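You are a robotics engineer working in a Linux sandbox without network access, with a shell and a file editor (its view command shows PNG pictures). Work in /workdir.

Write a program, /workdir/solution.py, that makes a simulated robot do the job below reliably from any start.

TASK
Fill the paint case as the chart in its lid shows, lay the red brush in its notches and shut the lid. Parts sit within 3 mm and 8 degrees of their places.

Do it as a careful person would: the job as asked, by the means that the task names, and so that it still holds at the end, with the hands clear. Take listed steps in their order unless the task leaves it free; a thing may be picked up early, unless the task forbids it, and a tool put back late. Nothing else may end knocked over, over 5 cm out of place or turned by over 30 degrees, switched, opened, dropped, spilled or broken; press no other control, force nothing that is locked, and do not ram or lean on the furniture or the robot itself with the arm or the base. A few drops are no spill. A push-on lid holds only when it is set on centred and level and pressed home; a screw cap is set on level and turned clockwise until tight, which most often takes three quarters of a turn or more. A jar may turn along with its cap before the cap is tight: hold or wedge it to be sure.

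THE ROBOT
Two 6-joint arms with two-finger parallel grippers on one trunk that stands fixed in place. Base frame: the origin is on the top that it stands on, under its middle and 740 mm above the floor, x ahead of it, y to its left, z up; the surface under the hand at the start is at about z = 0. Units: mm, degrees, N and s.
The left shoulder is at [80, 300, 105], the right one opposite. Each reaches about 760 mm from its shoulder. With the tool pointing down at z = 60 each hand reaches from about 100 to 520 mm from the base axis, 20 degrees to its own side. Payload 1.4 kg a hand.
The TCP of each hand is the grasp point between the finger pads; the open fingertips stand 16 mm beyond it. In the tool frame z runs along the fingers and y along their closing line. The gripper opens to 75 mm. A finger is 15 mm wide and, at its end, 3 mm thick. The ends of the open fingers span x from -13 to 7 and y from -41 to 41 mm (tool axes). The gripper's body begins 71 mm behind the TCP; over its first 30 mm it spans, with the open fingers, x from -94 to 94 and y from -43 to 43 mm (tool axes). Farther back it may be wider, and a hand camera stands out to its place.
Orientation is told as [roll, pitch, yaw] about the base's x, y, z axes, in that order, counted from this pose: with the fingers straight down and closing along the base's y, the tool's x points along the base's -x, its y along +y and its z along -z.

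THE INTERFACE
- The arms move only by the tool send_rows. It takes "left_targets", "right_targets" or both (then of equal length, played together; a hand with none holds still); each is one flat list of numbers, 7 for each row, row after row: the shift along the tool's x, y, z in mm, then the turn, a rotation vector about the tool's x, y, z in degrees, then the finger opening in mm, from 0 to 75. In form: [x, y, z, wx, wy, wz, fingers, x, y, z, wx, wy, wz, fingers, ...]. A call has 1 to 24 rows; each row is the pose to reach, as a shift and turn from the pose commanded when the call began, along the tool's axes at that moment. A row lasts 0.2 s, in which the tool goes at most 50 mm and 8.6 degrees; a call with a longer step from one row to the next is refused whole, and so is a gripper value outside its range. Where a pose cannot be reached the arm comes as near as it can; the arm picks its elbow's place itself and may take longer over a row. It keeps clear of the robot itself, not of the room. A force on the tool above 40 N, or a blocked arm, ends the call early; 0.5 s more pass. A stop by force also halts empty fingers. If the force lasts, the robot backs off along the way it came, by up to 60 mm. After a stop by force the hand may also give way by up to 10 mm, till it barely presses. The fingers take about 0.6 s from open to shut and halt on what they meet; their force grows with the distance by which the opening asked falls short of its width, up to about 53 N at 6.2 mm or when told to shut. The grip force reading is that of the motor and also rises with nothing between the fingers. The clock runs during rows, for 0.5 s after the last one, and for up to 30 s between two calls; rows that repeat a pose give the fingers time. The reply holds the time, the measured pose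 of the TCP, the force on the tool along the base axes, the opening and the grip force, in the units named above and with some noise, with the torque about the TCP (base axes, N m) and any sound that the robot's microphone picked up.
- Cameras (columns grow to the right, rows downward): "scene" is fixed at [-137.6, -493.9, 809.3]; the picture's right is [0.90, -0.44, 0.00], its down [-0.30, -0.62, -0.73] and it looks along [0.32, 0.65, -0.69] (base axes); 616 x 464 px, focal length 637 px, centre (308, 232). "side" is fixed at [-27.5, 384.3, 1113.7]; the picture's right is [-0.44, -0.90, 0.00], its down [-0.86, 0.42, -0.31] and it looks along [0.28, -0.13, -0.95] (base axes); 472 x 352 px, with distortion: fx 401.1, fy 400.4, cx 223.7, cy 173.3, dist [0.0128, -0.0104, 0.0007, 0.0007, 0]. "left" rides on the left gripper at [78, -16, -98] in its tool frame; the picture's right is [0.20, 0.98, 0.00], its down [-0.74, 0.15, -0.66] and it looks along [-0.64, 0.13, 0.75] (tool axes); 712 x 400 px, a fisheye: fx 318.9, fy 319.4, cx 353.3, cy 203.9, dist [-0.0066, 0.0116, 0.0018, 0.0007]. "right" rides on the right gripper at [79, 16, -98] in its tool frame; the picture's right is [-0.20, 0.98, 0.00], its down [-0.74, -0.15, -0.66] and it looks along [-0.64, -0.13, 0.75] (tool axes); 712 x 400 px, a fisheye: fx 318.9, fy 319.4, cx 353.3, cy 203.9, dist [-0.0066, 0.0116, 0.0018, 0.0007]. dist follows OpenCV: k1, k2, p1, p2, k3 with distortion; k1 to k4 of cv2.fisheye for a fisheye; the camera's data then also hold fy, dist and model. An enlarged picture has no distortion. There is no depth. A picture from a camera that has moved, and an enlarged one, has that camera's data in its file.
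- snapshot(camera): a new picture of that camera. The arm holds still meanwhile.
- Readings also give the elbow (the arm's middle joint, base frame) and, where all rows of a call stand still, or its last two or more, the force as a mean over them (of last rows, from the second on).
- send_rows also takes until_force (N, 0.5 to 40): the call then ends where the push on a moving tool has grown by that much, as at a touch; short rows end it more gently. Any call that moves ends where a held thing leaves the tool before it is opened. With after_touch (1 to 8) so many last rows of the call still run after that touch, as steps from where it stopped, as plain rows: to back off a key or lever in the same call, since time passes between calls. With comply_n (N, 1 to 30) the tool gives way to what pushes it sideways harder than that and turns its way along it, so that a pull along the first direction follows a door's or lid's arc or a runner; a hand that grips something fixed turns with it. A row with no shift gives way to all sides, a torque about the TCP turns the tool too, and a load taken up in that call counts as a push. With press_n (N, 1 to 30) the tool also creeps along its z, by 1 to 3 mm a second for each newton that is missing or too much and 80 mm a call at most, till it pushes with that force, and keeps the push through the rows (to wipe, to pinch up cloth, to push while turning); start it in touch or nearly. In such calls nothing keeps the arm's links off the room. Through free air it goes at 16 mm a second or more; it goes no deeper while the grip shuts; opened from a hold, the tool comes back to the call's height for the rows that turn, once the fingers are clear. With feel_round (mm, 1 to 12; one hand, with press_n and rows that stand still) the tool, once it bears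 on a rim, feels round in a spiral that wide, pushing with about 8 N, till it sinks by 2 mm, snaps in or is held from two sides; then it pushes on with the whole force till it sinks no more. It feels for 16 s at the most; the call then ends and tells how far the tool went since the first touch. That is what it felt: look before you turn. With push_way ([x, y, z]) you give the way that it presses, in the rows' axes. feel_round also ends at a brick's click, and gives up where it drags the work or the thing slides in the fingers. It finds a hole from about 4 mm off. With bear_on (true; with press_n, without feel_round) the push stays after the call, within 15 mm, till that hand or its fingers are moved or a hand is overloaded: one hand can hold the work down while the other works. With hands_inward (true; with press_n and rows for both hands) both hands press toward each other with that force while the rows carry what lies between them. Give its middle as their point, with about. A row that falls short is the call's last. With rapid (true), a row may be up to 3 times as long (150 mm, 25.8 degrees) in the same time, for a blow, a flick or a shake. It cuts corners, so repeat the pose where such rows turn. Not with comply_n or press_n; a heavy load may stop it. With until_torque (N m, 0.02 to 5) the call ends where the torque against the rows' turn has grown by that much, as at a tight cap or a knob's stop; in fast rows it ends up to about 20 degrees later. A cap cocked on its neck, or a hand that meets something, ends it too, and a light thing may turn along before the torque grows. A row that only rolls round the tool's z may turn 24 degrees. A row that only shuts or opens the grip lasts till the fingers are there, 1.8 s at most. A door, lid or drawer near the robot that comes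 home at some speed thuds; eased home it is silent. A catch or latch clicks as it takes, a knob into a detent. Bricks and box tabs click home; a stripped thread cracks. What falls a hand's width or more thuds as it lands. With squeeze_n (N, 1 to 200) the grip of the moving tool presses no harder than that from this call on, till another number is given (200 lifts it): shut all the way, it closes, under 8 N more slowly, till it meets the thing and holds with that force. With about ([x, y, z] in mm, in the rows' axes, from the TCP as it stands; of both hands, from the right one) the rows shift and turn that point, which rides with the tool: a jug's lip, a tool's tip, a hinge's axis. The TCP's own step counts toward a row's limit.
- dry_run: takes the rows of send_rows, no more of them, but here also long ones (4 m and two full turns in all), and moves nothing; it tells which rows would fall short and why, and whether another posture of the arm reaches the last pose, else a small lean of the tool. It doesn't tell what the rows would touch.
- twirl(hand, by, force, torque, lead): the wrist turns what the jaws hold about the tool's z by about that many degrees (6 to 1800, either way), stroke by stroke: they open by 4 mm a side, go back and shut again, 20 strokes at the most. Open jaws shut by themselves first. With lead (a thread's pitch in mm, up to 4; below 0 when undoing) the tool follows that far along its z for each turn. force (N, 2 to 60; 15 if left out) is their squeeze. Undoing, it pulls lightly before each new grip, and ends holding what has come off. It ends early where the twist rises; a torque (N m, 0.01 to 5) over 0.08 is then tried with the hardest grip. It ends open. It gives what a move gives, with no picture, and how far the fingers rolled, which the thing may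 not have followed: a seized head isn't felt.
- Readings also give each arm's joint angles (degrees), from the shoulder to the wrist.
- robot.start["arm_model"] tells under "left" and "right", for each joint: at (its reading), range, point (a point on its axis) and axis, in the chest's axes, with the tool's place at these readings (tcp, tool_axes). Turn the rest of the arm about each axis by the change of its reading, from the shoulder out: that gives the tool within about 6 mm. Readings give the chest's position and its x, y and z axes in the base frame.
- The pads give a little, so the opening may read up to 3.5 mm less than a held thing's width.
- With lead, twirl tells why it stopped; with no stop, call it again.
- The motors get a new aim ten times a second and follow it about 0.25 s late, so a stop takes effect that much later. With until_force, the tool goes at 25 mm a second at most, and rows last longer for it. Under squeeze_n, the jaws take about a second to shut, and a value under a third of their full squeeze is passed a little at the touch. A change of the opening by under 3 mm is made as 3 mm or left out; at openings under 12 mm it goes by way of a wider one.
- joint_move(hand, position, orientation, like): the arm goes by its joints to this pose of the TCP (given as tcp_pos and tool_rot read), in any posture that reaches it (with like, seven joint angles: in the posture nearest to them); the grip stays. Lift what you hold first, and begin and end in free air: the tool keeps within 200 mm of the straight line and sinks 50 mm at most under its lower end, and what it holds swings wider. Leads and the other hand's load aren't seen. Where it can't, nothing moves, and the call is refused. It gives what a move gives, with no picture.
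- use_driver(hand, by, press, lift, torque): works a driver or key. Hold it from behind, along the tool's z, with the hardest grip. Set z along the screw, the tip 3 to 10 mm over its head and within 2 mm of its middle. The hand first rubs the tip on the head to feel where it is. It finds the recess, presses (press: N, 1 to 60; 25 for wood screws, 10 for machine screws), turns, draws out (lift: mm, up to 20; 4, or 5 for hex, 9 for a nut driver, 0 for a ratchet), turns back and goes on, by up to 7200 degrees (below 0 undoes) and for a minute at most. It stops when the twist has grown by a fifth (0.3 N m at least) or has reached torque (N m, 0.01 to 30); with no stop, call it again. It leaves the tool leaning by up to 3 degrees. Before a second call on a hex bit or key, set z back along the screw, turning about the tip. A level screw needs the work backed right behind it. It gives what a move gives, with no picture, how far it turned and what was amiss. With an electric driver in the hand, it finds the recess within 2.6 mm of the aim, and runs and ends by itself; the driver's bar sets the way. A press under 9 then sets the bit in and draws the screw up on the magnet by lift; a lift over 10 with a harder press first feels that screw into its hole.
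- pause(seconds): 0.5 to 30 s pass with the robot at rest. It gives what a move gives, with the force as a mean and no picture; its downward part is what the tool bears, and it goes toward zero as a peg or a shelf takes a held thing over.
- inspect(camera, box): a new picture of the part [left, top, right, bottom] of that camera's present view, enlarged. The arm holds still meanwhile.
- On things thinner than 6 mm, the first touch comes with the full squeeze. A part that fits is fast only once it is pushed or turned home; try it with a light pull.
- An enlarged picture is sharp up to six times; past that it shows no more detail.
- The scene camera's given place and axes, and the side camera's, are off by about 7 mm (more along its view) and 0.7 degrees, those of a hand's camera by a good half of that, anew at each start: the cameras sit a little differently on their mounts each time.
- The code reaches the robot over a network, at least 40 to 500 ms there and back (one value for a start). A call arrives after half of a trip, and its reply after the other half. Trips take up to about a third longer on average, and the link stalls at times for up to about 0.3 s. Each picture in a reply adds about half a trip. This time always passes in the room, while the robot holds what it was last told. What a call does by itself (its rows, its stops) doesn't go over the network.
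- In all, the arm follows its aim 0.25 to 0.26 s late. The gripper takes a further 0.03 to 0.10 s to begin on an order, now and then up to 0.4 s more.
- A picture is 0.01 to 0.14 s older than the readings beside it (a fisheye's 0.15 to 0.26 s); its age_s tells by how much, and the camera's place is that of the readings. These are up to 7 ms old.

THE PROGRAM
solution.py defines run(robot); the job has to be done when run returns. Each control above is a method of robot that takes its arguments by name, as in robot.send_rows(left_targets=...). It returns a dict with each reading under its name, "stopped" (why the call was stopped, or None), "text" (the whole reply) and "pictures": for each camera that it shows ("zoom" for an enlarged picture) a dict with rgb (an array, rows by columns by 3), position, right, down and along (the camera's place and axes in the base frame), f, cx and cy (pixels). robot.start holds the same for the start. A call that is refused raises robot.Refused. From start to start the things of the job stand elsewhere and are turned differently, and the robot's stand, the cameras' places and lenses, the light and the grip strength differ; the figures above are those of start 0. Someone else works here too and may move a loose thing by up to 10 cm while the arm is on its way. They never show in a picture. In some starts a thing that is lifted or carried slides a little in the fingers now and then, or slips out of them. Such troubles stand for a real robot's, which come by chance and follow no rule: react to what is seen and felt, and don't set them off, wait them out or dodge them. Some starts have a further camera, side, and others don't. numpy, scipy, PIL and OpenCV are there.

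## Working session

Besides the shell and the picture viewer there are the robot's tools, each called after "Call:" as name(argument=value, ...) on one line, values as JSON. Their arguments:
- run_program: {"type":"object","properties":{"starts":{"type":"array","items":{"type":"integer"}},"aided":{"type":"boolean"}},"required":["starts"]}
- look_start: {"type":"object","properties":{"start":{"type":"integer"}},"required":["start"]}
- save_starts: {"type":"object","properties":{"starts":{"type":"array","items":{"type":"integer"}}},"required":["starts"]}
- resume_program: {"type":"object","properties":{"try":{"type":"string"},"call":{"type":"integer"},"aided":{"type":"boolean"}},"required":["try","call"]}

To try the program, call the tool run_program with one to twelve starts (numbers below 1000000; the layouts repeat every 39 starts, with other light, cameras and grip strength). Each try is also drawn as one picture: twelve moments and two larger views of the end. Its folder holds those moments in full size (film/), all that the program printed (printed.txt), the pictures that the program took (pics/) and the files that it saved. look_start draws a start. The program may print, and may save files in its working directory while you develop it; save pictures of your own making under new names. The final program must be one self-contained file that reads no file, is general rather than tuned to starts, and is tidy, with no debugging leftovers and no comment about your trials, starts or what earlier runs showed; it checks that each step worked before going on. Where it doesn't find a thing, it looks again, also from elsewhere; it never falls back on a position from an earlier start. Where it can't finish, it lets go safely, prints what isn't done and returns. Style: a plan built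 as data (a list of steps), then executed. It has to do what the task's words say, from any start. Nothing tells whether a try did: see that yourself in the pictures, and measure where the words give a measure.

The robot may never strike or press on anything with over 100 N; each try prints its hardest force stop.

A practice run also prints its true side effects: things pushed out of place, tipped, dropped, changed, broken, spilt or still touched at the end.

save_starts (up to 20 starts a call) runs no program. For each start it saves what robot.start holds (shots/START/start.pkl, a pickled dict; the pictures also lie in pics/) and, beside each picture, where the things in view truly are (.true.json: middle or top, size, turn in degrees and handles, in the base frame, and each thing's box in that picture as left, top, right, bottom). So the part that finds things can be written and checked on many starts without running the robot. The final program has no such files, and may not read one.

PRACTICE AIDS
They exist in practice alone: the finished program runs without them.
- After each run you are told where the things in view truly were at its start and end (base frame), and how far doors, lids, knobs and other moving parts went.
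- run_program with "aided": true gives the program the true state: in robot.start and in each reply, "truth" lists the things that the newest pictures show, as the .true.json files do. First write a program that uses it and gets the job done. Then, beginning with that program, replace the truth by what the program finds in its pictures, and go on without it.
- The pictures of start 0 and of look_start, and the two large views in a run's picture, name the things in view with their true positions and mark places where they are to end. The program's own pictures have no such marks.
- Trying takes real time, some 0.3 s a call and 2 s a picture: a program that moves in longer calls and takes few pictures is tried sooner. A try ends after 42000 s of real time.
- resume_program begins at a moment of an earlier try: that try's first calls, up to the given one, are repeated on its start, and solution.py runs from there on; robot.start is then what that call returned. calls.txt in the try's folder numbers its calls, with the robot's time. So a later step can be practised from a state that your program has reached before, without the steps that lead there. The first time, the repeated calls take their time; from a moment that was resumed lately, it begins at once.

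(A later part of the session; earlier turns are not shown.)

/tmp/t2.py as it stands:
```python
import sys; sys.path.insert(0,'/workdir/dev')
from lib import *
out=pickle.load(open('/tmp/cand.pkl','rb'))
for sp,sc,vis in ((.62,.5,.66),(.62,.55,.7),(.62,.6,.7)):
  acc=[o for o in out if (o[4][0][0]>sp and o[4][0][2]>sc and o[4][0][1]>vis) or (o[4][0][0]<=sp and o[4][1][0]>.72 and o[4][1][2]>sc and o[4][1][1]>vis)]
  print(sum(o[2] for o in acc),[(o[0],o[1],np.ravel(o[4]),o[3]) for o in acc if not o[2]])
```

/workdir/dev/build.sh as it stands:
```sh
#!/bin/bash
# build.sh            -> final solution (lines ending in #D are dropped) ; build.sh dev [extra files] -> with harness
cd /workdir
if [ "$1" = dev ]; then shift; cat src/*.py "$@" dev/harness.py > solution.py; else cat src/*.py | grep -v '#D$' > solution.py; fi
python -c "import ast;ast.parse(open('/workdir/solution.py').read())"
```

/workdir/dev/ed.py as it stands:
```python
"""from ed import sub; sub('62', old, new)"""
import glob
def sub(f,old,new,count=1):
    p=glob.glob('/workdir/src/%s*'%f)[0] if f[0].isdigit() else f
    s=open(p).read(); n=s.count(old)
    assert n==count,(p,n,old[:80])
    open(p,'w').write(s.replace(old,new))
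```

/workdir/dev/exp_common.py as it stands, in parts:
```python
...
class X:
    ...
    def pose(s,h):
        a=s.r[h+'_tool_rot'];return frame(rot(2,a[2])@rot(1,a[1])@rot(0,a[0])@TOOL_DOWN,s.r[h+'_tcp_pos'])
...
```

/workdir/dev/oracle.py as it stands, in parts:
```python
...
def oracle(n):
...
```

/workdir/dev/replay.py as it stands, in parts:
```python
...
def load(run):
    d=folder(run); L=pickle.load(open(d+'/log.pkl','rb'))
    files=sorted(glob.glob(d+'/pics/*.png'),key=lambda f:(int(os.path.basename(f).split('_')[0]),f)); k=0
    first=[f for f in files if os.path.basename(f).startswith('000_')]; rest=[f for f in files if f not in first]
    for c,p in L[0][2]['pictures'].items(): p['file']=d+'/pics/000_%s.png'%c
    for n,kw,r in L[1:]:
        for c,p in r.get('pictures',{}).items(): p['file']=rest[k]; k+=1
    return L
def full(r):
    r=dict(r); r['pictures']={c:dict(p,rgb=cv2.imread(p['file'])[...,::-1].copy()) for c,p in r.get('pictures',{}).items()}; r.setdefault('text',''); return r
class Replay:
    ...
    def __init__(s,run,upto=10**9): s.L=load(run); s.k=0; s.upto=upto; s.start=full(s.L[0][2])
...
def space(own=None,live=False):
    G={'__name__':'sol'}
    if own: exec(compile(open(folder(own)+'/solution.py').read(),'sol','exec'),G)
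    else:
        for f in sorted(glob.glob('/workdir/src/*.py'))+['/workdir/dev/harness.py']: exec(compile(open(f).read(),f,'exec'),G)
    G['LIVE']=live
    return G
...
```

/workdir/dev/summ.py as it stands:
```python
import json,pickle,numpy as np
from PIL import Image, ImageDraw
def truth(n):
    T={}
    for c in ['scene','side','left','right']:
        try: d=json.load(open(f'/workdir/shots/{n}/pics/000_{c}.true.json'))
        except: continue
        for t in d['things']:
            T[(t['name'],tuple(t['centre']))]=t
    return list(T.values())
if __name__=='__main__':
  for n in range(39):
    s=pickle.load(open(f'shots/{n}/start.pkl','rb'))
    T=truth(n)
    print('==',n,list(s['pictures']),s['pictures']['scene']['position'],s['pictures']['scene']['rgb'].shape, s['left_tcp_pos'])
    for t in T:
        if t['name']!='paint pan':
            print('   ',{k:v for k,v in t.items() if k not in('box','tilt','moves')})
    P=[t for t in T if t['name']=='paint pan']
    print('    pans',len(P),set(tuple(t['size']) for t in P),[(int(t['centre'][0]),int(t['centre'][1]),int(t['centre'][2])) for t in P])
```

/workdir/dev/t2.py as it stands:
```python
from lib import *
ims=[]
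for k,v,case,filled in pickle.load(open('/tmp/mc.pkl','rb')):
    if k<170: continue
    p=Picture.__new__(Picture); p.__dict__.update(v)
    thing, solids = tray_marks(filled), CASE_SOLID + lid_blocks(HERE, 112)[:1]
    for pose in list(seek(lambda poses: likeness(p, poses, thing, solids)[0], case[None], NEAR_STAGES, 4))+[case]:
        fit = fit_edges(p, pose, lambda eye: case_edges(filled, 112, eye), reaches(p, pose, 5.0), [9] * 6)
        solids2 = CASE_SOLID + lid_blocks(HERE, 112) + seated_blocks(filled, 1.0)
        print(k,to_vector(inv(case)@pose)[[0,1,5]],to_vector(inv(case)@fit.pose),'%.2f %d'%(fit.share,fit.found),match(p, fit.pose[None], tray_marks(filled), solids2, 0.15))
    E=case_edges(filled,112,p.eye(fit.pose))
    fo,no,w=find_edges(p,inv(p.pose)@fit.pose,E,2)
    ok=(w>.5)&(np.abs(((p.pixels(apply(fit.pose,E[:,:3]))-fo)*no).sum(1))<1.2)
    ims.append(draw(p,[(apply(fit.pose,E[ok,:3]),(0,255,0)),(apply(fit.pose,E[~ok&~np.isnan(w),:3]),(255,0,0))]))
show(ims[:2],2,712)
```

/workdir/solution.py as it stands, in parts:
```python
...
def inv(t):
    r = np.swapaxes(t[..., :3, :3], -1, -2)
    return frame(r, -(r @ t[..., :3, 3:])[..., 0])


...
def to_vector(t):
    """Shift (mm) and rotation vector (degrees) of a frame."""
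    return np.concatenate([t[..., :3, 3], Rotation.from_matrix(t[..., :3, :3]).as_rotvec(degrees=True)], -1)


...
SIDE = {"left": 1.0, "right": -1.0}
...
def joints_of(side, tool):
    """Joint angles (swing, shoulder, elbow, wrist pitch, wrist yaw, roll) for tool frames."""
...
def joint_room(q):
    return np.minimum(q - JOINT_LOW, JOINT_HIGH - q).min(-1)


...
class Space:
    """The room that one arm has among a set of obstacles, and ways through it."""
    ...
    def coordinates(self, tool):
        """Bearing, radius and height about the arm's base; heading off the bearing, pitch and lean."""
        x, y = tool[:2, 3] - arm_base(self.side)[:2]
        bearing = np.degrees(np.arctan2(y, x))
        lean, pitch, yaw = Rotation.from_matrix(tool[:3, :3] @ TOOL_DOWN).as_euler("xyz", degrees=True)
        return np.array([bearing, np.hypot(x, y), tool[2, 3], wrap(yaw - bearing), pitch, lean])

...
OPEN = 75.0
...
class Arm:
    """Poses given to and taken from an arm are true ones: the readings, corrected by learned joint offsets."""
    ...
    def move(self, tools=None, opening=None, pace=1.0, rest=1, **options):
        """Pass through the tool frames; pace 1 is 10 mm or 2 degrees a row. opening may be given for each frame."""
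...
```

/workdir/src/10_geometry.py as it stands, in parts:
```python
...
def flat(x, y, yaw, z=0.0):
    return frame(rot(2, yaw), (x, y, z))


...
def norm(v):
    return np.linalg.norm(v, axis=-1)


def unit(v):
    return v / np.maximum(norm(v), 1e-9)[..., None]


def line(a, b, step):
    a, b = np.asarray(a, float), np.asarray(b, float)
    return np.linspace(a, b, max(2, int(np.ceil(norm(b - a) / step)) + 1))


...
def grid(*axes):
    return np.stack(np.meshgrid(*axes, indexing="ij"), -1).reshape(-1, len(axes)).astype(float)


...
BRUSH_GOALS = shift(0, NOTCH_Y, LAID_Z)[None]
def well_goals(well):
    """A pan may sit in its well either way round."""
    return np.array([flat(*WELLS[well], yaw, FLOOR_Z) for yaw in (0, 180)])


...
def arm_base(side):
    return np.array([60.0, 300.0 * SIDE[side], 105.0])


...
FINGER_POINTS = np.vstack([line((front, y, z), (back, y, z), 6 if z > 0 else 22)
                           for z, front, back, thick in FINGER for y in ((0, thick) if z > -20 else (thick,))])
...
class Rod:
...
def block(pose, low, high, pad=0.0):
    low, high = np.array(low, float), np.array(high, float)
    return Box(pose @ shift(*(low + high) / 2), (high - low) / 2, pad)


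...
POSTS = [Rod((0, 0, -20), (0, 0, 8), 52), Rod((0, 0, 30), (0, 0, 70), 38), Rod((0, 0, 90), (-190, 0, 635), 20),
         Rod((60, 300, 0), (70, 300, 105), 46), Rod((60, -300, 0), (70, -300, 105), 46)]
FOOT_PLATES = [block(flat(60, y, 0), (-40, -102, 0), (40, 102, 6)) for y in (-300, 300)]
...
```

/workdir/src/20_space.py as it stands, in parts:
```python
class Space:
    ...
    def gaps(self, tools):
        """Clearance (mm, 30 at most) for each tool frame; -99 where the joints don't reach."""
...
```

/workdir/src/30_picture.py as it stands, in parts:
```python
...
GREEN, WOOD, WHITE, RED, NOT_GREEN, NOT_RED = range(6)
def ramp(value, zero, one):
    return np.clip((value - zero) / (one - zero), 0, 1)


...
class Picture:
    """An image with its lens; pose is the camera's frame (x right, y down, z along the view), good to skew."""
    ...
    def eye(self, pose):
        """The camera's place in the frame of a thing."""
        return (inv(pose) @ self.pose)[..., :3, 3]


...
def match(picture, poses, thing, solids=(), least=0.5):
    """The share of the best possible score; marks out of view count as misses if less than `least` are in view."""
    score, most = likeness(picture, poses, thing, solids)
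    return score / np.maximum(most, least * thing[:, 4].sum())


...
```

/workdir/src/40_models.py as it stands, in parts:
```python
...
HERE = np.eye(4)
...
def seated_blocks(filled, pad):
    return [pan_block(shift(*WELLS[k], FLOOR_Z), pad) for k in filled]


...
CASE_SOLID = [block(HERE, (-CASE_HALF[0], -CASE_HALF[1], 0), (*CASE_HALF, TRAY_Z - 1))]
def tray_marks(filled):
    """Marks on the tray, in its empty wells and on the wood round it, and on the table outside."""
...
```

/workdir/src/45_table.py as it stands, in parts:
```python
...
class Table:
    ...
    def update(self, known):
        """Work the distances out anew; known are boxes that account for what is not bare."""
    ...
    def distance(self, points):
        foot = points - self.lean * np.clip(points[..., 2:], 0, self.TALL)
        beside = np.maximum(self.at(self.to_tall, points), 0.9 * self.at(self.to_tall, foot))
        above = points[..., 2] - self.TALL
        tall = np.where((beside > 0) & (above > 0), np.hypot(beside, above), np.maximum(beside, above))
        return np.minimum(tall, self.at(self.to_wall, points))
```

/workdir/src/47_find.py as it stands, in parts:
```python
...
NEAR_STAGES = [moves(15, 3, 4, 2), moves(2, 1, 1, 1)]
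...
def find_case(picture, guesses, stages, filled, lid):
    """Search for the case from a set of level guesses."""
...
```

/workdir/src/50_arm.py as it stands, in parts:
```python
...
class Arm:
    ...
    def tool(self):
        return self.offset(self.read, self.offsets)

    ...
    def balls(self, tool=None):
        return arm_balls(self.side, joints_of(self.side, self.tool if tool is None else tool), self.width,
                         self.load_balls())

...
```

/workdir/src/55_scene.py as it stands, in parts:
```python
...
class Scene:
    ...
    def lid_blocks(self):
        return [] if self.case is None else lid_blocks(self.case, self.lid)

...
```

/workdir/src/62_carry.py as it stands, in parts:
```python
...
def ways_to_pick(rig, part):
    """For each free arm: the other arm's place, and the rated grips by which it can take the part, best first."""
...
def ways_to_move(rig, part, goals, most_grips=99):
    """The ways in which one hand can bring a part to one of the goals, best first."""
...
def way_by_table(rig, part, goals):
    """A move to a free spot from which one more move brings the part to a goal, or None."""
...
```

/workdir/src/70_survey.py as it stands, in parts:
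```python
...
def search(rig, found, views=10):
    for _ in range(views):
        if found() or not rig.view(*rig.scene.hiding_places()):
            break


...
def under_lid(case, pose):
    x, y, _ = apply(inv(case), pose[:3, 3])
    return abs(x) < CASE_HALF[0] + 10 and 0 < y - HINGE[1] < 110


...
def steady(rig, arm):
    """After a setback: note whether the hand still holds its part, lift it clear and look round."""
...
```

View /workdir/view/m.png

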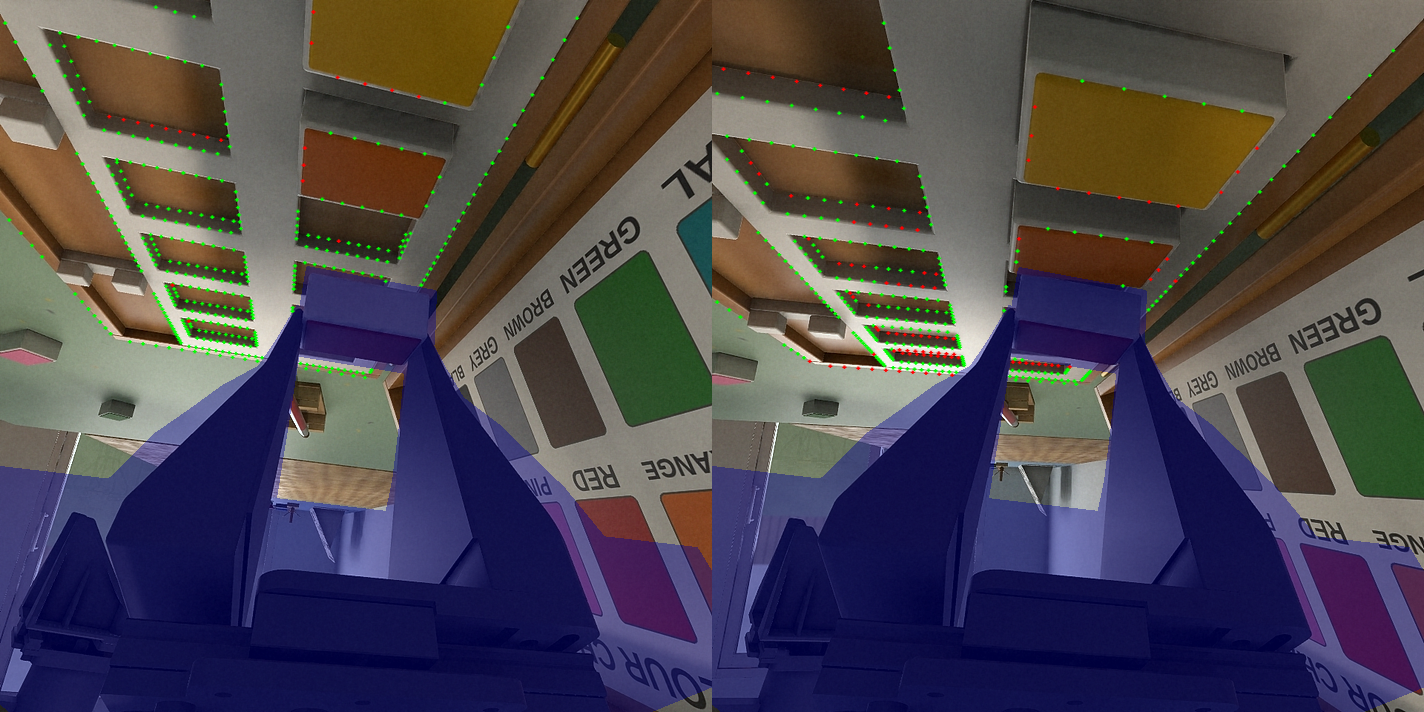

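```bash
cd /workdir; cat > dev/exp_dry.py <<'EOF'

def run(robot):
    import pickle
    rng = np.random.default_rng(1); out = []
    arms = {s: Arm(robot, s) for s in SIDE}
    for arm in arms.values():
        space = Space(arm.side, [], OPEN)
        b, r, _, h = space.coordinates(arm.aim)[:4]
        arm.move(space.tools([(b, r, 205, h, -20, 0), (0, 260, 205, 0, -25, 0)]), OPEN, pace=3)
    for n in range(520):
        arm = arms[('left', 'right')[n % 2]]; space = Space(arm.side, [], OPEN)
        if n == 300:
            for a in arms.values(): a.move(opening=36)
        while True:
            c = rng.uniform((-125, 300, 12, -110, -45, -8), (125, 300, 130, 110, 35, 8))
            if n % 4 < 2: c[2] = rng.uniform(12, 40)
            cs = np.vstack([np.linspace(space.coordinates(arm.aim), c + (0, 0, 100, 0, 0, 0), 7)[1:], np.linspace(c, c - (0, 240, 0, 0, 0, 0), 17)])
            room = joint_room(joints_of(arm.side, space.tools(cs)))
            if room[:15].min() > 2: break
        k = len(cs) if room.min() > 2 else int(np.argmax(room <= 2))
        tools = space.tools(cs[:k])
        rows = np.column_stack([to_vector(inv(arm.sent) @ tools), np.full(k, arm.opening)])
        try: r = robot.dry_run(**{arm.side + '_targets': rows.ravel().tolist()}); text = r['text']
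        except robot.Refused as e: text = 'REFUSED ' + str(e)
        out.append((arm.side, arm.opening, cs[:k], text))
    pickle.dump(out, open('dry.pkl', 'wb'))
    print(out[0][3][:600])
EOF
cat src/*.py dev/exp_dry.py | grep -v '#D$' > solution.py
```

```text
(no output)
```

Call:
run_program(starts=[6], aided=true)

```text
start 6: the program ran to its end; ended at 63 s after 524 calls; force stops 0; side effects: none; picture: runs/019_start6/film.png
truly, at the start (base frame, mm): paint case middle [340.0, 14.0, 9.0], turned -93.0 degrees; paint pan middle [188.0, -160.0, 8.0], turned 174.0 degrees; paint pan middle [180.0, -280.0, 8.0], turned 32.0 degrees; paint pan middle [316.0, 381.0, 8.0], turned -136.0 degrees; paint pan middle [478.0, -220.0, 8.0], turned -1.0 degrees; paint pan middle [246.0, 270.0, 8.0], turned 34.0 degrees; paint pan middle [164.0, 49.0, 8.0], turned -73.0 degrees; paint pan middle [385.0, 355.0, 8.0], turned 11.0 degrees; paint pan middle [255.0, -441.0, 8.0], turned 90.0 degrees; paint pan middle [480.0, -379.0, 8.0], turned -138.0 degrees; paint pan middle [278.0, -235.0, 8.0], turned 24.0 degrees; paint pan middle [421.0, 206.0, 8.0], turned 77.0 degrees; paint pan middle [303.0, 231.0, 8.0], turned -7.0 degrees; watercolour brush middle [374.0, -275.0, 18.0], turned -125.0 degrees; brush rest middle [374.0, -275.0, 10.0], turned -125.0 degrees; leaflet middle [588.0, 235.0, 133.0], turned -85.0 degrees
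truly, at the end (base frame, mm): paint case middle [340.0, 14.0, 9.0], turned -93.0 degrees; paint pan middle [188.0, -160.0, 8.0], turned 174.0 degrees; paint pan middle [180.0, -280.0, 8.0], turned 32.0 degrees; paint pan middle [316.0, 381.0, 8.0], turned -136.0 degrees; paint pan middle [478.0, -220.0, 8.0], turned -1.0 degrees; paint pan middle [246.0, 270.0, 8.0], turned 34.0 degrees; paint pan middle [164.0, 49.0, 8.0], turned -73.0 degrees; paint pan middle [385.0, 355.0, 8.0], turned 11.0 degrees; paint pan middle [255.0, -441.0, 8.0], turned 90.0 degrees; paint pan middle [480.0, -379.0, 8.0], turned -138.0 degrees; paint pan middle [278.0, -235.0, 8.0], turned 24.0 degrees; paint pan middle [421.0, 206.0, 8.0], turned 77.0 degrees; paint pan middle [303.0, 231.0, 8.0], turned -7.0 degrees; watercolour brush middle [374.0, -275.0, 18.0], turned -125.0 degrees; brush rest middle [374.0, -275.0, 10.0], turned -125.0 degrees; leaflet middle [588.0, 235.0, 133.0], turned -85.0 degrees
left hand would fall short: row 19, 20, 21, 22, 23 (row 19: the arm would meet the robot's body; short by 15.0 mm and 0.0 degrees; no clear posture reaches the last pose from here)
```

```bash
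cd /workdir/dev; cat > t3.py <<'EOF'
from lib import *
import re,collections
D=pickle.load(open('/workdir/runs/019_start6/dry.pkl','rb'))
print(collections.Counter(re.sub(r'[\d.]+','#',re.sub(r'row [\d, ]+\(','(',t))[:110] for *_,t in D).most_common(12))
B=[];OK=[]
for side,op,cs,t in D:
    m=re.search(r"row (\d+): the arm would meet the robot's body; short by ([\d.]+) mm",t)
    if m and int(m[1])>7:
        c=cs[int(m[1])-1].copy(); c[1]+=float(m[2]); B.append((side,op,c,float(m[2])))
    elif 'short' not in t: OK.append((side,op,cs[-1]))
pickle.dump((B,OK),open('/tmp/B.pkl','wb'))
print(len(B),len(OK))
for side,op,c,sh in sorted(B,key=lambda b:b[2][0]*SIDE[b[0]])[::8]:
    sp=Space(side,[],op); T=sp.tools(c)
    print(side,op,np.round(c),sh,np.round(T[:3,3]),'gap %.0f'%sp.gaps(T)[0],np.round(joints_of(side,T)))
EOF
python t3.py
```

```text
[("left hand would fall short: (row #: the arm would meet the robot's body; short by # mm and # degrees; no clear", 243), ("right hand would fall short: (row #: the arm would meet the robot's body; short by # mm and # degrees; no clea", 235), ('every row is in reach', 25), ("right hand would fall short: (row #: the arm would meet the robot's body; short by # mm and # degrees; another", 5), ('right hand would fall short: (row #: joint # at its end (# is at the shoulder); short by # mm and # degrees; n', 5), ('left hand would fall short: (row #: joint # at its end (# is at the shoulder); short by # mm and # degrees; no', 3), ("left hand would fall short: (row #: the arm would meet the robot's body; short by # mm and # degrees; another ", 2), ('right hand would fall short: (row #: joint # at its end (# is at the shoulder); short by # mm and # degrees; a', 2)]
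402 25
right 75.0 [ 96. 289.  92.  74. -44.  -4.] 4.0 [ 27. -13.  92.] gap -0 [ 80.  -1. 117.  60.  44. -87.]
left 75.0 [-81. 108.  25.  26.   5.   1.] 18.0 [ 77. 193.  25.] gap -8 [-72. -18. 144.  59.  -1. -17.]
right 75.0 [ 78. 153.  67.  75.  -9.   2.] 18.0 [  93. -151.   67.] gap 30 [ 84. -24. 136.  67.   9. -69.]
right 75.0 [ 72. 190. 109.  13. -37.   7.] 10.0 [ 117. -119.  109.] gap -12 [ 58. -40. 138.  52.  23. -24.]
left 75.0 [-69. 141.  64. -38.  -5.  -5.] 6.0 [111. 169.  64.] gap 4 [-71. -21. 135.  65.  -7.  36.]
right 36.0 [ 65. 133.  18. -13.  10.   6.] 13.0 [ 116. -179.   18.] gap -4 [ 56.  -6. 139.  57.   6.   4.]
left 36.0 [-61. 144.  64.   6. -12.   7.] 9.0 [129. 174.  64.] gap -17 [-69. -28. 139.  60.  10. -13.]
right 75.0 [ 54. 140.  21.  74. -23.   8.] 5.0 [ 142. -187.   21.] gap -1 [ 43. -20. 145.  62.  24. -88.]
left 75.0 [-49. 196.  28. -21. -29.  -4.] 16.0 [188. 152.  28.] gap 3 [-40. -29. 150.  36. -17.  28.]
left 75.0 [-45. 199.  36.  -6. -18.   7.] 4.0 [202. 160.  36.] gap 7 [-50. -21. 142.  41.   7.   0.]
right 36.0 [ 41. 123.  60. -41. -29.   3.] 18.0 [ 153. -220.   60.] gap 0 [ 55. -53. 150.  62. -22.  50.]
left 75.0 [-34. 135.  17. -83. -35.   5.] 15.0 [172. 224.  17.] gap -3 [ -7. -27. 151.  63. -35. 111.]
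left 75.0 [-31.  99.  16.  33. -10.   8.] 9.0 [144. 248.  16.] gap -6 [-37. -33. 152.  58.  12. -38.]
right 36.0 [ 29. 108.  75. 101.  -9.  -3.] 18.0 [ 154. -248.   75.] gap 3 [ 39. -43. 142.  78.   9. -91.]
right 75.0 [ 25. 146.  19.  41.  -7.  -2.] 11.0 [ 192. -237.   19.] gap -5 [ 32. -24. 147.  50.   3. -34.]
right 75.0 [ 20. 151.  66.  12.   0.  -8.] 16.0 [ 202. -249.   66.] gap -15 [ 29. -16. 132.  64.  -8.  -3.]
right 36.0 [ 18.  81.  13. -46.  10.   3.] 6.0 [ 137. -275.   13.] gap -6 [ -7. -22. 151.  59.   6.  21.]
right 75.0 [  15.  137.   29. -100.   25.    8.] 17.0 [ 192. -264.   29.] gap 5 [-32. -19. 152.  57.  25.  52.]
left 36.0 [-13. 107.  25.  44. -13.   6.] 17.0 [164. 275.  25.] gap 1 [-18. -35. 150.  60.  14. -48.]
right 75.0 [ 11. 127.  26. 102.  10.   5.] 7.0 [ 185. -276.   26.] gap 6 [ 41. -21. 147.  62.  -8. -71.]
left 36.0 [ -7. 188.  37.  15. -29.  -3.] 8.0 [246. 276.  37.] gap 3 [ -9. -37. 152.  36.   6. -15.]
right 75.0 [  5. 132.  40.  45. -29.   1.] 12.0 [ 192. -289.   40.] gap -3 [-12. -43. 151.  58.  26. -59.]
right 75.0 [  3. 114.  17.  70.  10.   5.] 9.0 [ 174. -295.   17.] gap -3 [ 25. -15. 146.  59.  -4. -47.]
left 75.0 [  4. 131.  20.  39. -36.   3.] 11.0 [191. 308.  20.] gap -4 [-23. -45. 158.  54.  34. -62.]
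left 36.0 [  8. 210. 118.  -9. -42.   4.] 15.0 [268. 329. 118.] gap -3 [  8. -46. 141.  42.  -2.   7.]
left 75.0 [ 14. 201.  21.  -5. -25.   7.] 6.0 [255. 347.  21.] gap -1 [  8. -27. 150.  32.   7.  -1.]
right 36.0 [-17. 153.  38. -11.  -3.   6.] 18.0 [ 206. -344.   38.] gap -8 [-24. -17. 139.  55.   5.   4.]
left 36.0 [ 20. 128.  24.  69. -24.  -6.] 8.0 [180. 344.  24.] gap 6 [ 10. -43. 154.  58.  22. -76.]
right 36.0 [-23. 109.  28. -89. -22.  -4.] 4.0 [ 160. -342.   28.] gap 9 [-13. -30. 148.  70. -21. 101.]
left 36.0 [ 26. 118.  33. -58. -18.  -2.] 13.0 [166. 352.  33.] gap 7 [ 32. -38. 150.  61. -17.  63.]
right 36.0 [-28. 210.  32.   3. -36.   3.] 15.0 [ 246. -398.   32.] gap -2 [-33. -37. 155.  26.   8.  -6.]
left 75.0 [ 32. 124.  62. -44. -24.  -4.] 4.0 [165. 367.  62.] gap -2 [ 46. -39. 144.  66. -22.  57.]
left 75.0 [ 40. 110.  29.  27.   2.   8.] 5.0 [145. 370.  29.] gap 6 [ 41. -19. 143.  61.   6. -27.]
left 75.0 [ 44. 152.  15. -87. -33.   1.] 17.0 [169. 405.  15.] gap -4 [ 65. -18. 146.  61. -32. 110.]
left 36.0 [ 46. 194.  17.  12. -23.  -6.] 14.0 [195. 440.  17.] gap -2 [ 50. -27. 151.  33.  -3.  -7.]
right 75.0 [-53. 139.  28. -30. -27.  -6.] 4.0 [ 143. -411.   28.] gap 6 [-37. -39. 153.  51. -24.  44.]
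left 75.0 [ 59. 210.  19. -41. -38.  -2.] 15.0 [169. 479.  19.] gap 1 [ 75. -24. 151.  32. -32.  52.]
left 75.0 [ 64. 111.  32. -49.  -1.   1.] 6.0 [109. 400.  32.] gap -10 [ 50. -28. 147.  60.   0.  35.]
left 36.0 [ 67. 109.  32. -48.  -1.   0.] 4.0 [102. 401.  32.] gap -12 [ 54. -28. 147.  61.   0.  34.]
right 75.0 [-71. 164.  35.  85. -20.  -8.] 14.0 [ 114. -455.   35.] gap 12 [-76. -31. 147.  56.  19. -87.]
left 36.0 [ 73. 150.  15. 105.  10.   3.] 15.0 [104. 443.  15.] gap -2 [100. -18. 148.  55.  -9. -77.]
right 75.0 [-77. 143.  35.  28.  -0.   7.] 8.0 [  93. -439.   35.] gap -3 [-76. -14. 138.  59.   6. -27.]
right 36.0 [-82. 166.  29.  31. -18.   2.] 16.0 [  84. -464.   29.] gap 1 [-86. -27. 146.  47.  12. -34.]
left 75.0 [ 86. 138.  21.  41.   4.  -5.] 18.0 [ 70. 438.  21.] gap 1 [101. -16. 143.  54.  -6. -26.]
left 75.0 [ 91. 143.  34.  24. -25.   1.] 8.0 [ 58. 443.  34.] gap -4 [ 84. -43. 153.  49.  13. -28.]
left 36.0 [ 97. 199.  21. -15. -20.  -4.] 4.0 [ 35. 497.  21.] gap 3 [102. -20. 145.  38. -11.  19.]
right 75.0 [-102.  177.   30.   64.  -29.   -8.] 12.0 [  23. -473.   30.] gap 8 [-113.  -33.  151.   46.   25.  -69.]
right 36.0 [-106.  195.   18.   27.  -20.   -6.] 15.0 [   5. -487.   18.] gap -1 [-104.  -24.  149.   35.    3.  -23.]
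left 75.0 [115. 130.  15.  60. -10.  -3.] 10.0 [  6. 418.  15.] gap -4 [122. -33. 152.  52.   6. -52.]
left 75.0 [119. 161.  94.   5. -20.  -2.] 11.0 [-17. 441.  94.] gap -26 [120. -35. 136.  59.  -1.  -3.]
left 75.0 [124. 160.  46. -94.  17.   8.] 10.0 [-30. 432.  46.] gap 24 [ 90. -21. 145.  58.  19.  60.]
```

```bash
cd /workdir/dev; cat > t4.py <<'EOF'
from lib import *
B,OK=pickle.load(open('/tmp/B.pkl','rb'))
B=[b for b in B if b[3]<19.5 and b[2][1]<262]
T=np.array([Space(s,[],o).tools(c) for s,o,c,_ in B]); sg=np.array([SIDE[b[0]] for b in B]); op=np.array([b[1] for b in B])
base=np.array([arm_base(b[0]) for b in B])
def dist(x,K):
    top=x[0]; P=x[1:].reshape(K,4); d=[]
    for p in P:
        loc=np.column_stack([np.full(len(T),p[0]),p[1]*sg,np.full(len(T),p[2])])
        w=np.einsum('nij,nj->ni',T[:,:3,:3],loc)+T[:,:3,3]-base*(1,1,0)
        d.append(np.hypot(np.hypot(w[:,0],w[:,1]),np.maximum(w[:,2]-top,0))-p[3])
    return np.array(d)
rng=np.random.default_rng(0)
for K in (2,3,4,5):
    best=None
    for it in range(12):
        P=np.array([(0,0,0,100),(86,-17,-106,80),(-44,0,-100,100),(-90,0,-60,80),(0,0,-60,100)][:K],float)+rng.normal(0,15,(K,4))
        r=least_squares(lambda x:dist(x,K).min(0),np.r_[rng.uniform(60,160),P.ravel()],loss='soft_l1',f_scale=3)
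        if best is None or r.cost<best.cost: best=r
    d=dist(best.x,K); print(K,'top %.0f'%best.x[0],np.round(best.x[1:].reshape(K,4)).tolist(),np.bincount(d.argmin(0)),np.percentile(d.min(0),[1,5,25,50,75,95,99]).round(0))
EOF
python t4.py
```

```text
2 top 81 [[-44.0, -4.0, -61.0, 144.0], [95.0, -19.0, -92.0, 80.0]] [229 172] [-28. -16.  -5.  -0.   7.  28.  40.]
3 top 84 [[136.0, -589.0, -67.0, 457.0], [96.0, -19.0, -94.0, 79.0], [-36.0, 1.0, -49.0, 136.0]] [ 43 170 188] [-22. -16.  -4.  -0.   5.  24.  33.]
4 top 88 [[-44.0, 3.0, -46.0, 138.0], [92.0, -20.0, -97.0, 81.0], [38.0, -154.0, -55.0, 33.0], [-73.0, 16.0, -55.0, 68.0]] [166 187  48] [-25. -15.  -4.  -0.   5.  28.  37.]
5 top 99 [[-46.0, -1.0, -59.0, 134.0], [91.0, -20.0, -103.0, 78.0], [17454.0, -478441.0, -162865.0, -919411.0], [434.0, 793.0, -265.0, 803.0], [39.0, -154.0, -65.0, 34.0]] [118 179   0  55  49] [-22. -16.  -4.   0.   4.  17.  36.]
```

```bash
cd /workdir/dev; cat > t4.py <<'EOF'
from lib import *
B,OK=pickle.load(open('/tmp/B.pkl','rb'))
B=[b for b in B if b[3]<19.5 and b[2][1]<262]
T=np.array([Space(s,[],o).tools(c) for s,o,c,_ in B]); sg=np.array([SIDE[b[0]] for b in B]); op=np.array([b[1] for b in B])
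base=np.array([arm_base(b[0]) for b in B])*(1,1,0)
Q=np.array([joints_of(b[0],t) for b,t in zip(B,T)])
def W(loc): return np.einsum('nij,nkj->nki',T[:,:3,:3],loc)+T[:,None,:3,3]-base[:,None]
def boxpts(lo,hi): 
    return grid(*[np.linspace(a,b,max(2,int(abs(b-a)/12)+1)) for a,b in zip(lo,hi)])
n=len(T)
fing=np.array([np.vstack([(FINGER_POINTS+(0,o/2,0))*(1,s,1) for s in(1,-1)]) for o in op])
G={'tips':W(fing[:,fing[0,:,2]>-20]),'fing':W(fing[:,fing[0,:,2]<=-20]),
   'plate':W(np.tile(boxpts((-96,-45,-75),(10,45,-60))[None],(n,1,1))),
   'motor':W(np.tile(line((-44,0,-85),(-44,0,-160),15)[None],(n,1,1))),
   'cam':W(np.array([[(86,-17*s,-106)] for s in sg]))}
def body(P,x):
    r,top,sr,sx,sz=x[:5]
    rad=np.hypot(P[...,0],P[...,1])-r; up=P[...,2]-top
    cyl=np.hypot(np.maximum(rad,0),np.maximum(up,0))+np.minimum(np.maximum(rad,up),0)
    c=np.column_stack([sx*np.cos(np.radians(Q[:,0])),sx*np.sin(np.radians(Q[:,0])),np.full(n,sz)])
    sph=norm(P-c[:,None])-sr
    d=np.abs(P)-(x[5],x[6],x[7]); pl=norm(np.maximum(d,0))+np.minimum(d.max(-1),0)
    return np.array([cyl.min(1),sph.min(1),pl.min(1)])
def dist(x): return np.concatenate([body(P,x)-m for P,m in zip(G.values(),np.r_[15,x[8:]])])
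rng=np.random.default_rng(0);best=None
for it in range(8):
    x0=np.array([45,70,45,20,105,40,100,10,15,15,45,35.])+rng.normal(0,8,12)
    r=least_squares(lambda x:dist(x).min(0),x0,loss='soft_l1',f_scale=3)
    if best is None or r.cost<best.cost: best=r
d=dist(best.x); print(np.round(best.x),np.bincount(d.argmin(0),minlength=15).reshape(5,3),np.percentile(d.min(0),[1,5,25,50,75,95,99]).round(0))
e=d.min(0)
for k in np.argsort(-e)[:14]: print(B[k][0],B[k][1],np.round(B[k][2]),'%.0f'%e[k],d[:,k].argmin(),np.round(Q[k]))
import matplotlib
EOF
python t4.py
```

```text
[ 21. 159.  34.  21. 100.  23.  97.  46.  11.  13.  47.  31.] [[  0   4  56]
 [  4 103  43]
 [  0  33   0]
 [  0   0   0]
 [ 18 119  21]] [-7. -6. -2. -0.  2.  6.  9.]
right 75.0 [  5. 117.  13.  65.  28.  -7.] 14 4 [ 42.   0. 144.  58. -19. -26.]
right 75.0 [ 20. 151.  66.  12.   0.  -8.] 11 12 [ 29. -16. 132.  64.  -8.  -3.]
left 75.0 [-44. 134.  27. -94. -13.  -5.] 11 4 [-46. -23. 144.  65. -13.  93.]
left 36.0 [ -8. 192.  34.  17. -38.  -2.] 10 14 [-16. -45. 158.  31.  13. -19.]
right 36.0 [-97. 160.  71.   1.  -9.  -1.] 9 12 [-95. -23. 134.  60.  -1.   0.]
left 75.0 [125. 158.  28. -57. -28.   6.] 8 5 [136. -39. 153.  48. -23.  63.]
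left 36.0 [ 78. 157.  57.   3.  -5.  -2.] 8 13 [ 80. -19. 135.  59.  -2.  -1.]
right 75.0 [ 49. 146.  26.  56. -18.  -3.] 8 4 [ 48. -34. 150.  52.  13. -55.]
left 75.0 [-33. 132.  16. -56.  -1.   6.] 8 4 [-51. -26. 150.  52.   4.  39.]
left 36.0 [ 61. 139.  22.  49. -42.   3.] 8 5 [ 27. -35. 155.  57.  42. -83.]
right 75.0 [-23. 113.  28.  47.   6.   2.] 8 13 [ -8. -18. 144.  60.  -2. -32.]
left 75.0 [ 23. 110.  23.  41.   1.  -6.] 7 4 [ 41. -27. 149.  57.  -6. -23.]
right 75.0 [ 76. 173.  24. 103. -13.  -5.] 7 5 [  77.  -23.  145.   56.   14. -101.]
right 75.0 [  4. 155.  74.   9.  -5.  -5.] 7 12 [ 10. -21. 133.  63.  -4.  -4.]Traceback (most recent call last):
  File "/workdir/dev/t4.py", line 33, in <module>
    import matplotlib
ModuleNotFoundError: No module named 'matplotlib'
```

```bash
cd /workdir; cat > /tmp/e2.py <<'EOF'
import sys; sys.path.insert(0,'/workdir/dev')
from ed import sub
sub('20','TRUNK = POSTS + FOOT_PLATES','''# The arms refuse to bring a hand nearer to their stands than this.
TRUNK = POSTS[:3] + [stand for y in (-300, 300) for stand in (
    block(flat(60, y, 0), (-23, -97, 0), (23, 97, 46), 18), Rod((60, y, 95), (60, y, 105), 70),
    Rod((60, y, 0), (60, y, 165), 50))]''')
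sub('20','''        own = Rod(arm_base(self.side), arm_base(self.side) + (0, 0, 60), 50)
        gap[:, outer:] = np.minimum(gap[:, outer:], own.distance(centres[:, outer:]) - radii[:, outer:])
''','')
sub('20','''    def __init__(self, side, obstacles, opening, load=None, other=None):
        self.side, self.opening, self.load, self.other = side, opening, load, other
''','''    def __init__(self, side, obstacles, opening, load=None, other=None, spoilt=()):
        self.side, self.opening, self.load, self.other, self.spoilt = side, opening, load, other, spoilt
''')
sub('20','''    @staticmethod
    def _distance''','''    def dislike(self, tools):
        """How like each tool frame is to those at which something has gone wrong."""
        total = np.zeros(len(tools))
        for spoilt in self.spoilt:
            off = to_vector(inv(spoilt) @ tools)
            total += 6 * ramp(norm(off[:, :3]), 70, 40) * ramp(norm(off[:, 3:]), 35, 5)
        return total

    @staticmethod
    def _distance''')
sub('62','''        ratings[worth] = np.where((down > 0.3) & (gap > 1.5), rating, -np.inf)''','''        ratings[worth] = np.where((down > 0.3) & (gap > 1.5), rating - space.dislike(tools[worth]), -np.inf)''')
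sub('60','''                     mate.balls(other_at))''','''                     mate.balls(other_at), arm.spoilt)''')
sub('50','''        self.load, self.at_lid = None, None
''','''        self.load, self.at_lid, self.spoilt = None, None, []
''')
sub('70','''            for arm in rig.arms.values():
                with suppress(Setback, rig.robot.Refused):
                    steady(rig, arm)
''','''            for arm in rig.arms.values():
                if arm.tool[2, 3] < 90 and not isinstance(setback, Moved):
                    arm.spoilt.append(arm.tool)
                with suppress(Setback, rig.robot.Refused):
                    steady(rig, arm)
''')
sub('47','''    solids = CASE_SOLID + lid_blocks(HERE, lid) + seated_blocks(filled, 1.0)
    return fit if match(picture, fit.pose[None], tray_marks(filled), solids, 0.15)[0] > 0.45 else None
''','''    thing, solids = tray_marks(filled), CASE_SOLID + lid_blocks(HERE, lid) + seated_blocks(filled, 1.0)
    thing = thing[(thing[:, 3] != WOOD) | (unit(picture.eye(fit.pose) - thing[:, :3])[:, 2] > 0.5)]
    return fit if match(picture, fit.pose[None], thing, solids, 0.15)[0] > 0.45 else None
''')
sub('62','''            if self.gaps.min() < -0.8:
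                break''','''            if self.gaps.min() < (-1.7 if self.height < -1.2 else -0.8):
                break''')
sub('62','self.signs * (self.gaps + 2.0), 0]','self.signs * (self.gaps + 2.8), 0]')
EOF
python /tmp/e2.py; cd dev; python t2.py | awk 'NR%5==0' ; cat > t5.py <<'EOF'
from lib import *
B,OK=pickle.load(open('/tmp/B.pkl','rb'))
g=np.array([Space(s,[],o).gaps(Space(s,[],o).tools(c))[0] for s,o,c,sh in B if sh<19.5])
print(np.percentile(g,[5,25,50,75,90,95,99,100]))
for k,v,case,filled in pickle.load(open('/tmp/mc.pkl','rb')):
    p=Picture.__new__(Picture); p.__dict__.update(v)
    fit=find_case(p,case[None],NEAR_STAGES,filled,112)
    thing, solids = tray_marks(filled), CASE_SOLID + lid_blocks(HERE, 112) + seated_blocks(filled, 1.0)
    if fit: thing = thing[(thing[:, 3] != WOOD) | (unit(p.eye(fit.pose) - thing[:, :3])[:, 2] > 0.5)]
    print(k,fit and '%.2f %d %.2f'%(fit.share,fit.found,match(p, fit.pose[None], thing, solids, 0.15)[0]),end='; ')
EOF
python t5.py; cat oracle.py t_trap.py
```

```text
171 [0. 0. 0.] [-0.11  0.33  0.05 -0.08  0.01  0.  ] 0.93 384 [0.66]
173 [0. 0. 0.] [ 0.94 -1.22  0.76 -0.08 -0.15  0.05] 0.74 293 [0.34]
178 [0. 0. 0.] [-0.21  0.18 -0.12  0.02 -0.06  0.09] 0.91 368 [0.64]
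180 [0. 0. 0.] [ 0.31 -0.36  0.84 -0.04 -0.2   0.15] 0.75 298 [0.34]
[-22.42  -4.72   0.35   6.52  11.63  14.89  26.78  30.  ]
101 1.00 298 0.92; 103 0.98 265 0.86; 105 0.99 272 0.83; 109 0.97 262 0.99; 111 0.97 262 0.96; 113 0.98 275 0.84; 115 0.98 269 0.84; 117 0.98 269 0.85; 121 0.97 263 0.99; 123 0.96 259 0.97; 125 0.99 262 0.90; 128 0.99 288 0.95; 142 0.99 335 0.98; 144 0.99 326 0.91; 146 0.99 325 0.93; 150 0.98 308 0.92; 152 0.99 314 0.92; 154 0.98 313 0.91; 157 0.97 359 0.97; 171 0.93 384 0.94; 173 None; 178 0.91 368 0.89; 180 None; """A Rig set up from the truth of a saved start, for planner tests."""
from lib import *
from summ import truth
def world(n):
    T=truth(n);c=[t for t in T if t['name']=='paint case'][0]
    case=flat(*c['centre'][:2],c['yaw'])@shift(0,2)
    pans=[flat(*t['centre'][:2],t['yaw']) for t in T if t['name']=='paint pan']
    lf=[t for t in T if t['name']=='leaflet']
    b=[t for t in T if t['name']=='watercolour brush'][0]
    return case,pans,flat(*lf[0]['centre'][:2],lf[0]['yaw']) if lf else None,flat(*b['centre'][:2],b['yaw'],18)
def oracle(n):
    s=pickle.load(open(f'/workdir/shots/{n}/start.pkl','rb'))
    class R: start=s
    rig=Rig(R); sc=rig.scene; case,pans,lf,brush=world(n)
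    sc.case,sc.case_doubt=case,3; sc.pans=[Pan(p,3,[(1,np.ones(3))]) for p in pans]; sc.brush=Brush(brush,3); sc.rest=level(brush)
    C=Table.CELLS; T=flat(320,{17:-26,22:-26,9:-128}.get(n,case[1,3]),0)
    if n in(2,33,35): T=flat(*{2:(283,88),33:(335,140),35:(320,110)}[n],-45)
    if n in(11,19,18,37): T=shift(-35)@T
    if lf is None: lf=T@flat(285,370,-90)
    L=apply(inv(lf),C.reshape(-1,3)).reshape(C.shape); U=apply(inv(T),C.reshape(-1,3)).reshape(C.shape)
    bare=(abs(U[...,0])<395)&(abs(U[...,1])<595)&~((abs(L[...,0])<215)&(L[...,1]>-101))
    sc.table.bare=bare; sc.table.unseen=0.3*~bare; sc.update_table()
    for a in rig.arms.values():
        a.read=a.sent=rig.berth(a); a.offsets*=0
    return rig
from oracle import *
fs=lambda f: f and '%s x%d f%d %s %s e%d'%(f.arm.side,f.x,f.flip,f.first.astype(int),f.last.astype(int),f.end)
for n in map(int,sys.argv[1:]):
    rig=oracle(n); sc=rig.scene; t=time.time(); out=[]
    F=ways_to_fork(rig,LET_DOWN); t1=time.time()-t
    for p in sc.pans:
        r=max([rated[0][0] for _,_,rated in ways_to_pick(rig,p) if rated],default=-99)
        if r<1:
            h=best_hold(rig,[p]) if near_lid(sc,p.pose) else None
            g=imagine_held_lid(rig,h,lambda: max(r[0][0] for _,_,r in ways_to_pick(rig,p) if r)) if h else -99
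            out.append('%.0f'%g if g>6 else (np.round(apply(inv(sc.case),p.pose[:3,3])[:2]-(0,82)).astype(int).tolist(),np.round(p.pose[:2,3]).astype(int).tolist(),'%.1f'%r,fs(h),'%.1f'%g))
    print(n,'lean%.0f'%np.degrees(np.arctan2(*sc.table.lean[1::-1])) if sc.table.lean.any() else 'nolean',len(F),fs(F[0]) if F else '-','|',*out,'%.0f/%.0fs'%(t1,time.time()-t),flush=True)Traceback (most recent call last):
  File "/tmp/e2.py", line 3, in <module>
    sub('20','TRUNK = POSTS + FOOT_PLATES','''# The arms refuse to bring a hand nearer to their stands than this.
    ~~~^^^^^^^^^^^^^^^^^^^^^^^^^^^^^^^^^^^^^^^^^^^^^^^^^^^^^^^^^^^^^^^^^^^^^^^^^^^^^^^^^^^^^^^^^^^^^^^^^^^^^^^^^^
    TRUNK = POSTS[:3] + [stand for y in (-300, 300) for stand in (
    ^^^^^^^^^^^^^^^^^^^^^^^^^^^^^^^^^^^^^^^^^^^^^^^^^^^^^^^^^^^^^^
        block(flat(60, y, 0), (-23, -97, 0), (23, 97, 46), 18), Rod((60, y, 95), (60, y, 105), 70),
        ^^^^^^^^^^^^^^^^^^^^^^^^^^^^^^^^^^^^^^^^^^^^^^^^^^^^^^^^^^^^^^^^^^^^^^^^^^^^^^^^^^^^^^^^^^^
        Rod((60, y, 0), (60, y, 165), 50))]''')
        ^^^^^^^^^^^^^^^^^^^^^^^^^^^^^^^^^^^^^^^
  File "/workdir/dev/ed.py", line 6, in sub
    assert n==count,(p,n,old[:80])
           ^^^^^^^^
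AssertionError: ('/workdir/src/20_space.py', 0, 'TRUNK = POSTS + FOOT_PLATES')
```

```bash
cd /workdir; cat > dev/ed.py <<'EOF'
"""from ed import sub; sub(old, new): replaces in whichever src file (or the given path) holds old"""
import glob
def sub(*a,count=1):
    old,new=a[-2:]
    files=[a[0]] if len(a)==3 and a[0].startswith('/') else sorted(glob.glob('/workdir/src/*.py'))
    n=sum(open(p).read().count(old) for p in files)
    assert n==count,(n,old[:80])
    for p in files:
        s=open(p).read()
        if old in s: open(p,'w').write(s.replace(old,new))
EOF
python /tmp/e2.py 2>&1 | tail -2; cd dev; python t5.py
```

```text
[-25.05 -17.86 -12.64  -8.05  -4.06  -2.94  -0.33   2.47]
101 1.00 298 0.92; 103 0.98 265 0.86; 105 0.99 272 0.83; 109 0.97 262 0.99; 111 0.97 262 0.96; 113 0.98 275 0.84; 115 0.98 269 0.84; 117 0.98 269 0.85; 121 0.97 263 0.99; 123 0.96 259 0.97; 125 0.99 262 0.90; 128 0.99 288 0.95; 142 0.99 335 0.98; 144 0.99 326 0.91; 146 0.99 325 0.93; 150 0.98 308 0.92; 152 0.99 314 0.92; 154 0.98 313 0.91; 157 0.97 359 0.97; 171 0.93 384 0.94; 173 0.74 293 0.95; 178 0.91 368 0.89; 180 0.75 298 0.95; 
```

```bash
cd /workdir; dev/build.sh dev; cat > dev/t_all.py <<'EOF'
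from oracle import *
for n in map(int,sys.argv[1:]):
    rig=oracle(n); sc=rig.scene; t=time.time(); out=[]
    for k,p in enumerate(sc.pans+[sc.brush]):
        if len(sc.pans)<12: goals=sc.case@(well_goals(k) if k<11 else BRUSH_GOALS)
        else: goals=sc.case@(well_goals(k) if k<12 else BRUSH_GOALS)
        d=ways_to_move(rig,p,goals)
        if d and d[0].rating>0: continue
        r=max([rated[0][0] for _,_,rated in ways_to_pick(rig,p) if rated],default=-99)
        if r>0: m=way_by_table(rig,p,goals); out.append('%d:%s'%(k,'via' if m else 'NOWAY'))
        else: out.append('%d:%s%s%.0f'%(k,'lid' if under_lid(sc.case,p.pose) else 'STUCK',np.round(p.pose[:2,3]).astype(int).tolist(),r))
    print(n,*out,'%.0fs'%(time.time()-t),flush=True)
EOF
cd dev; nohup python t_all.py $(seq 0 38) > /tmp/t_all.txt 2>&1 &
```

```text
(no output)
```

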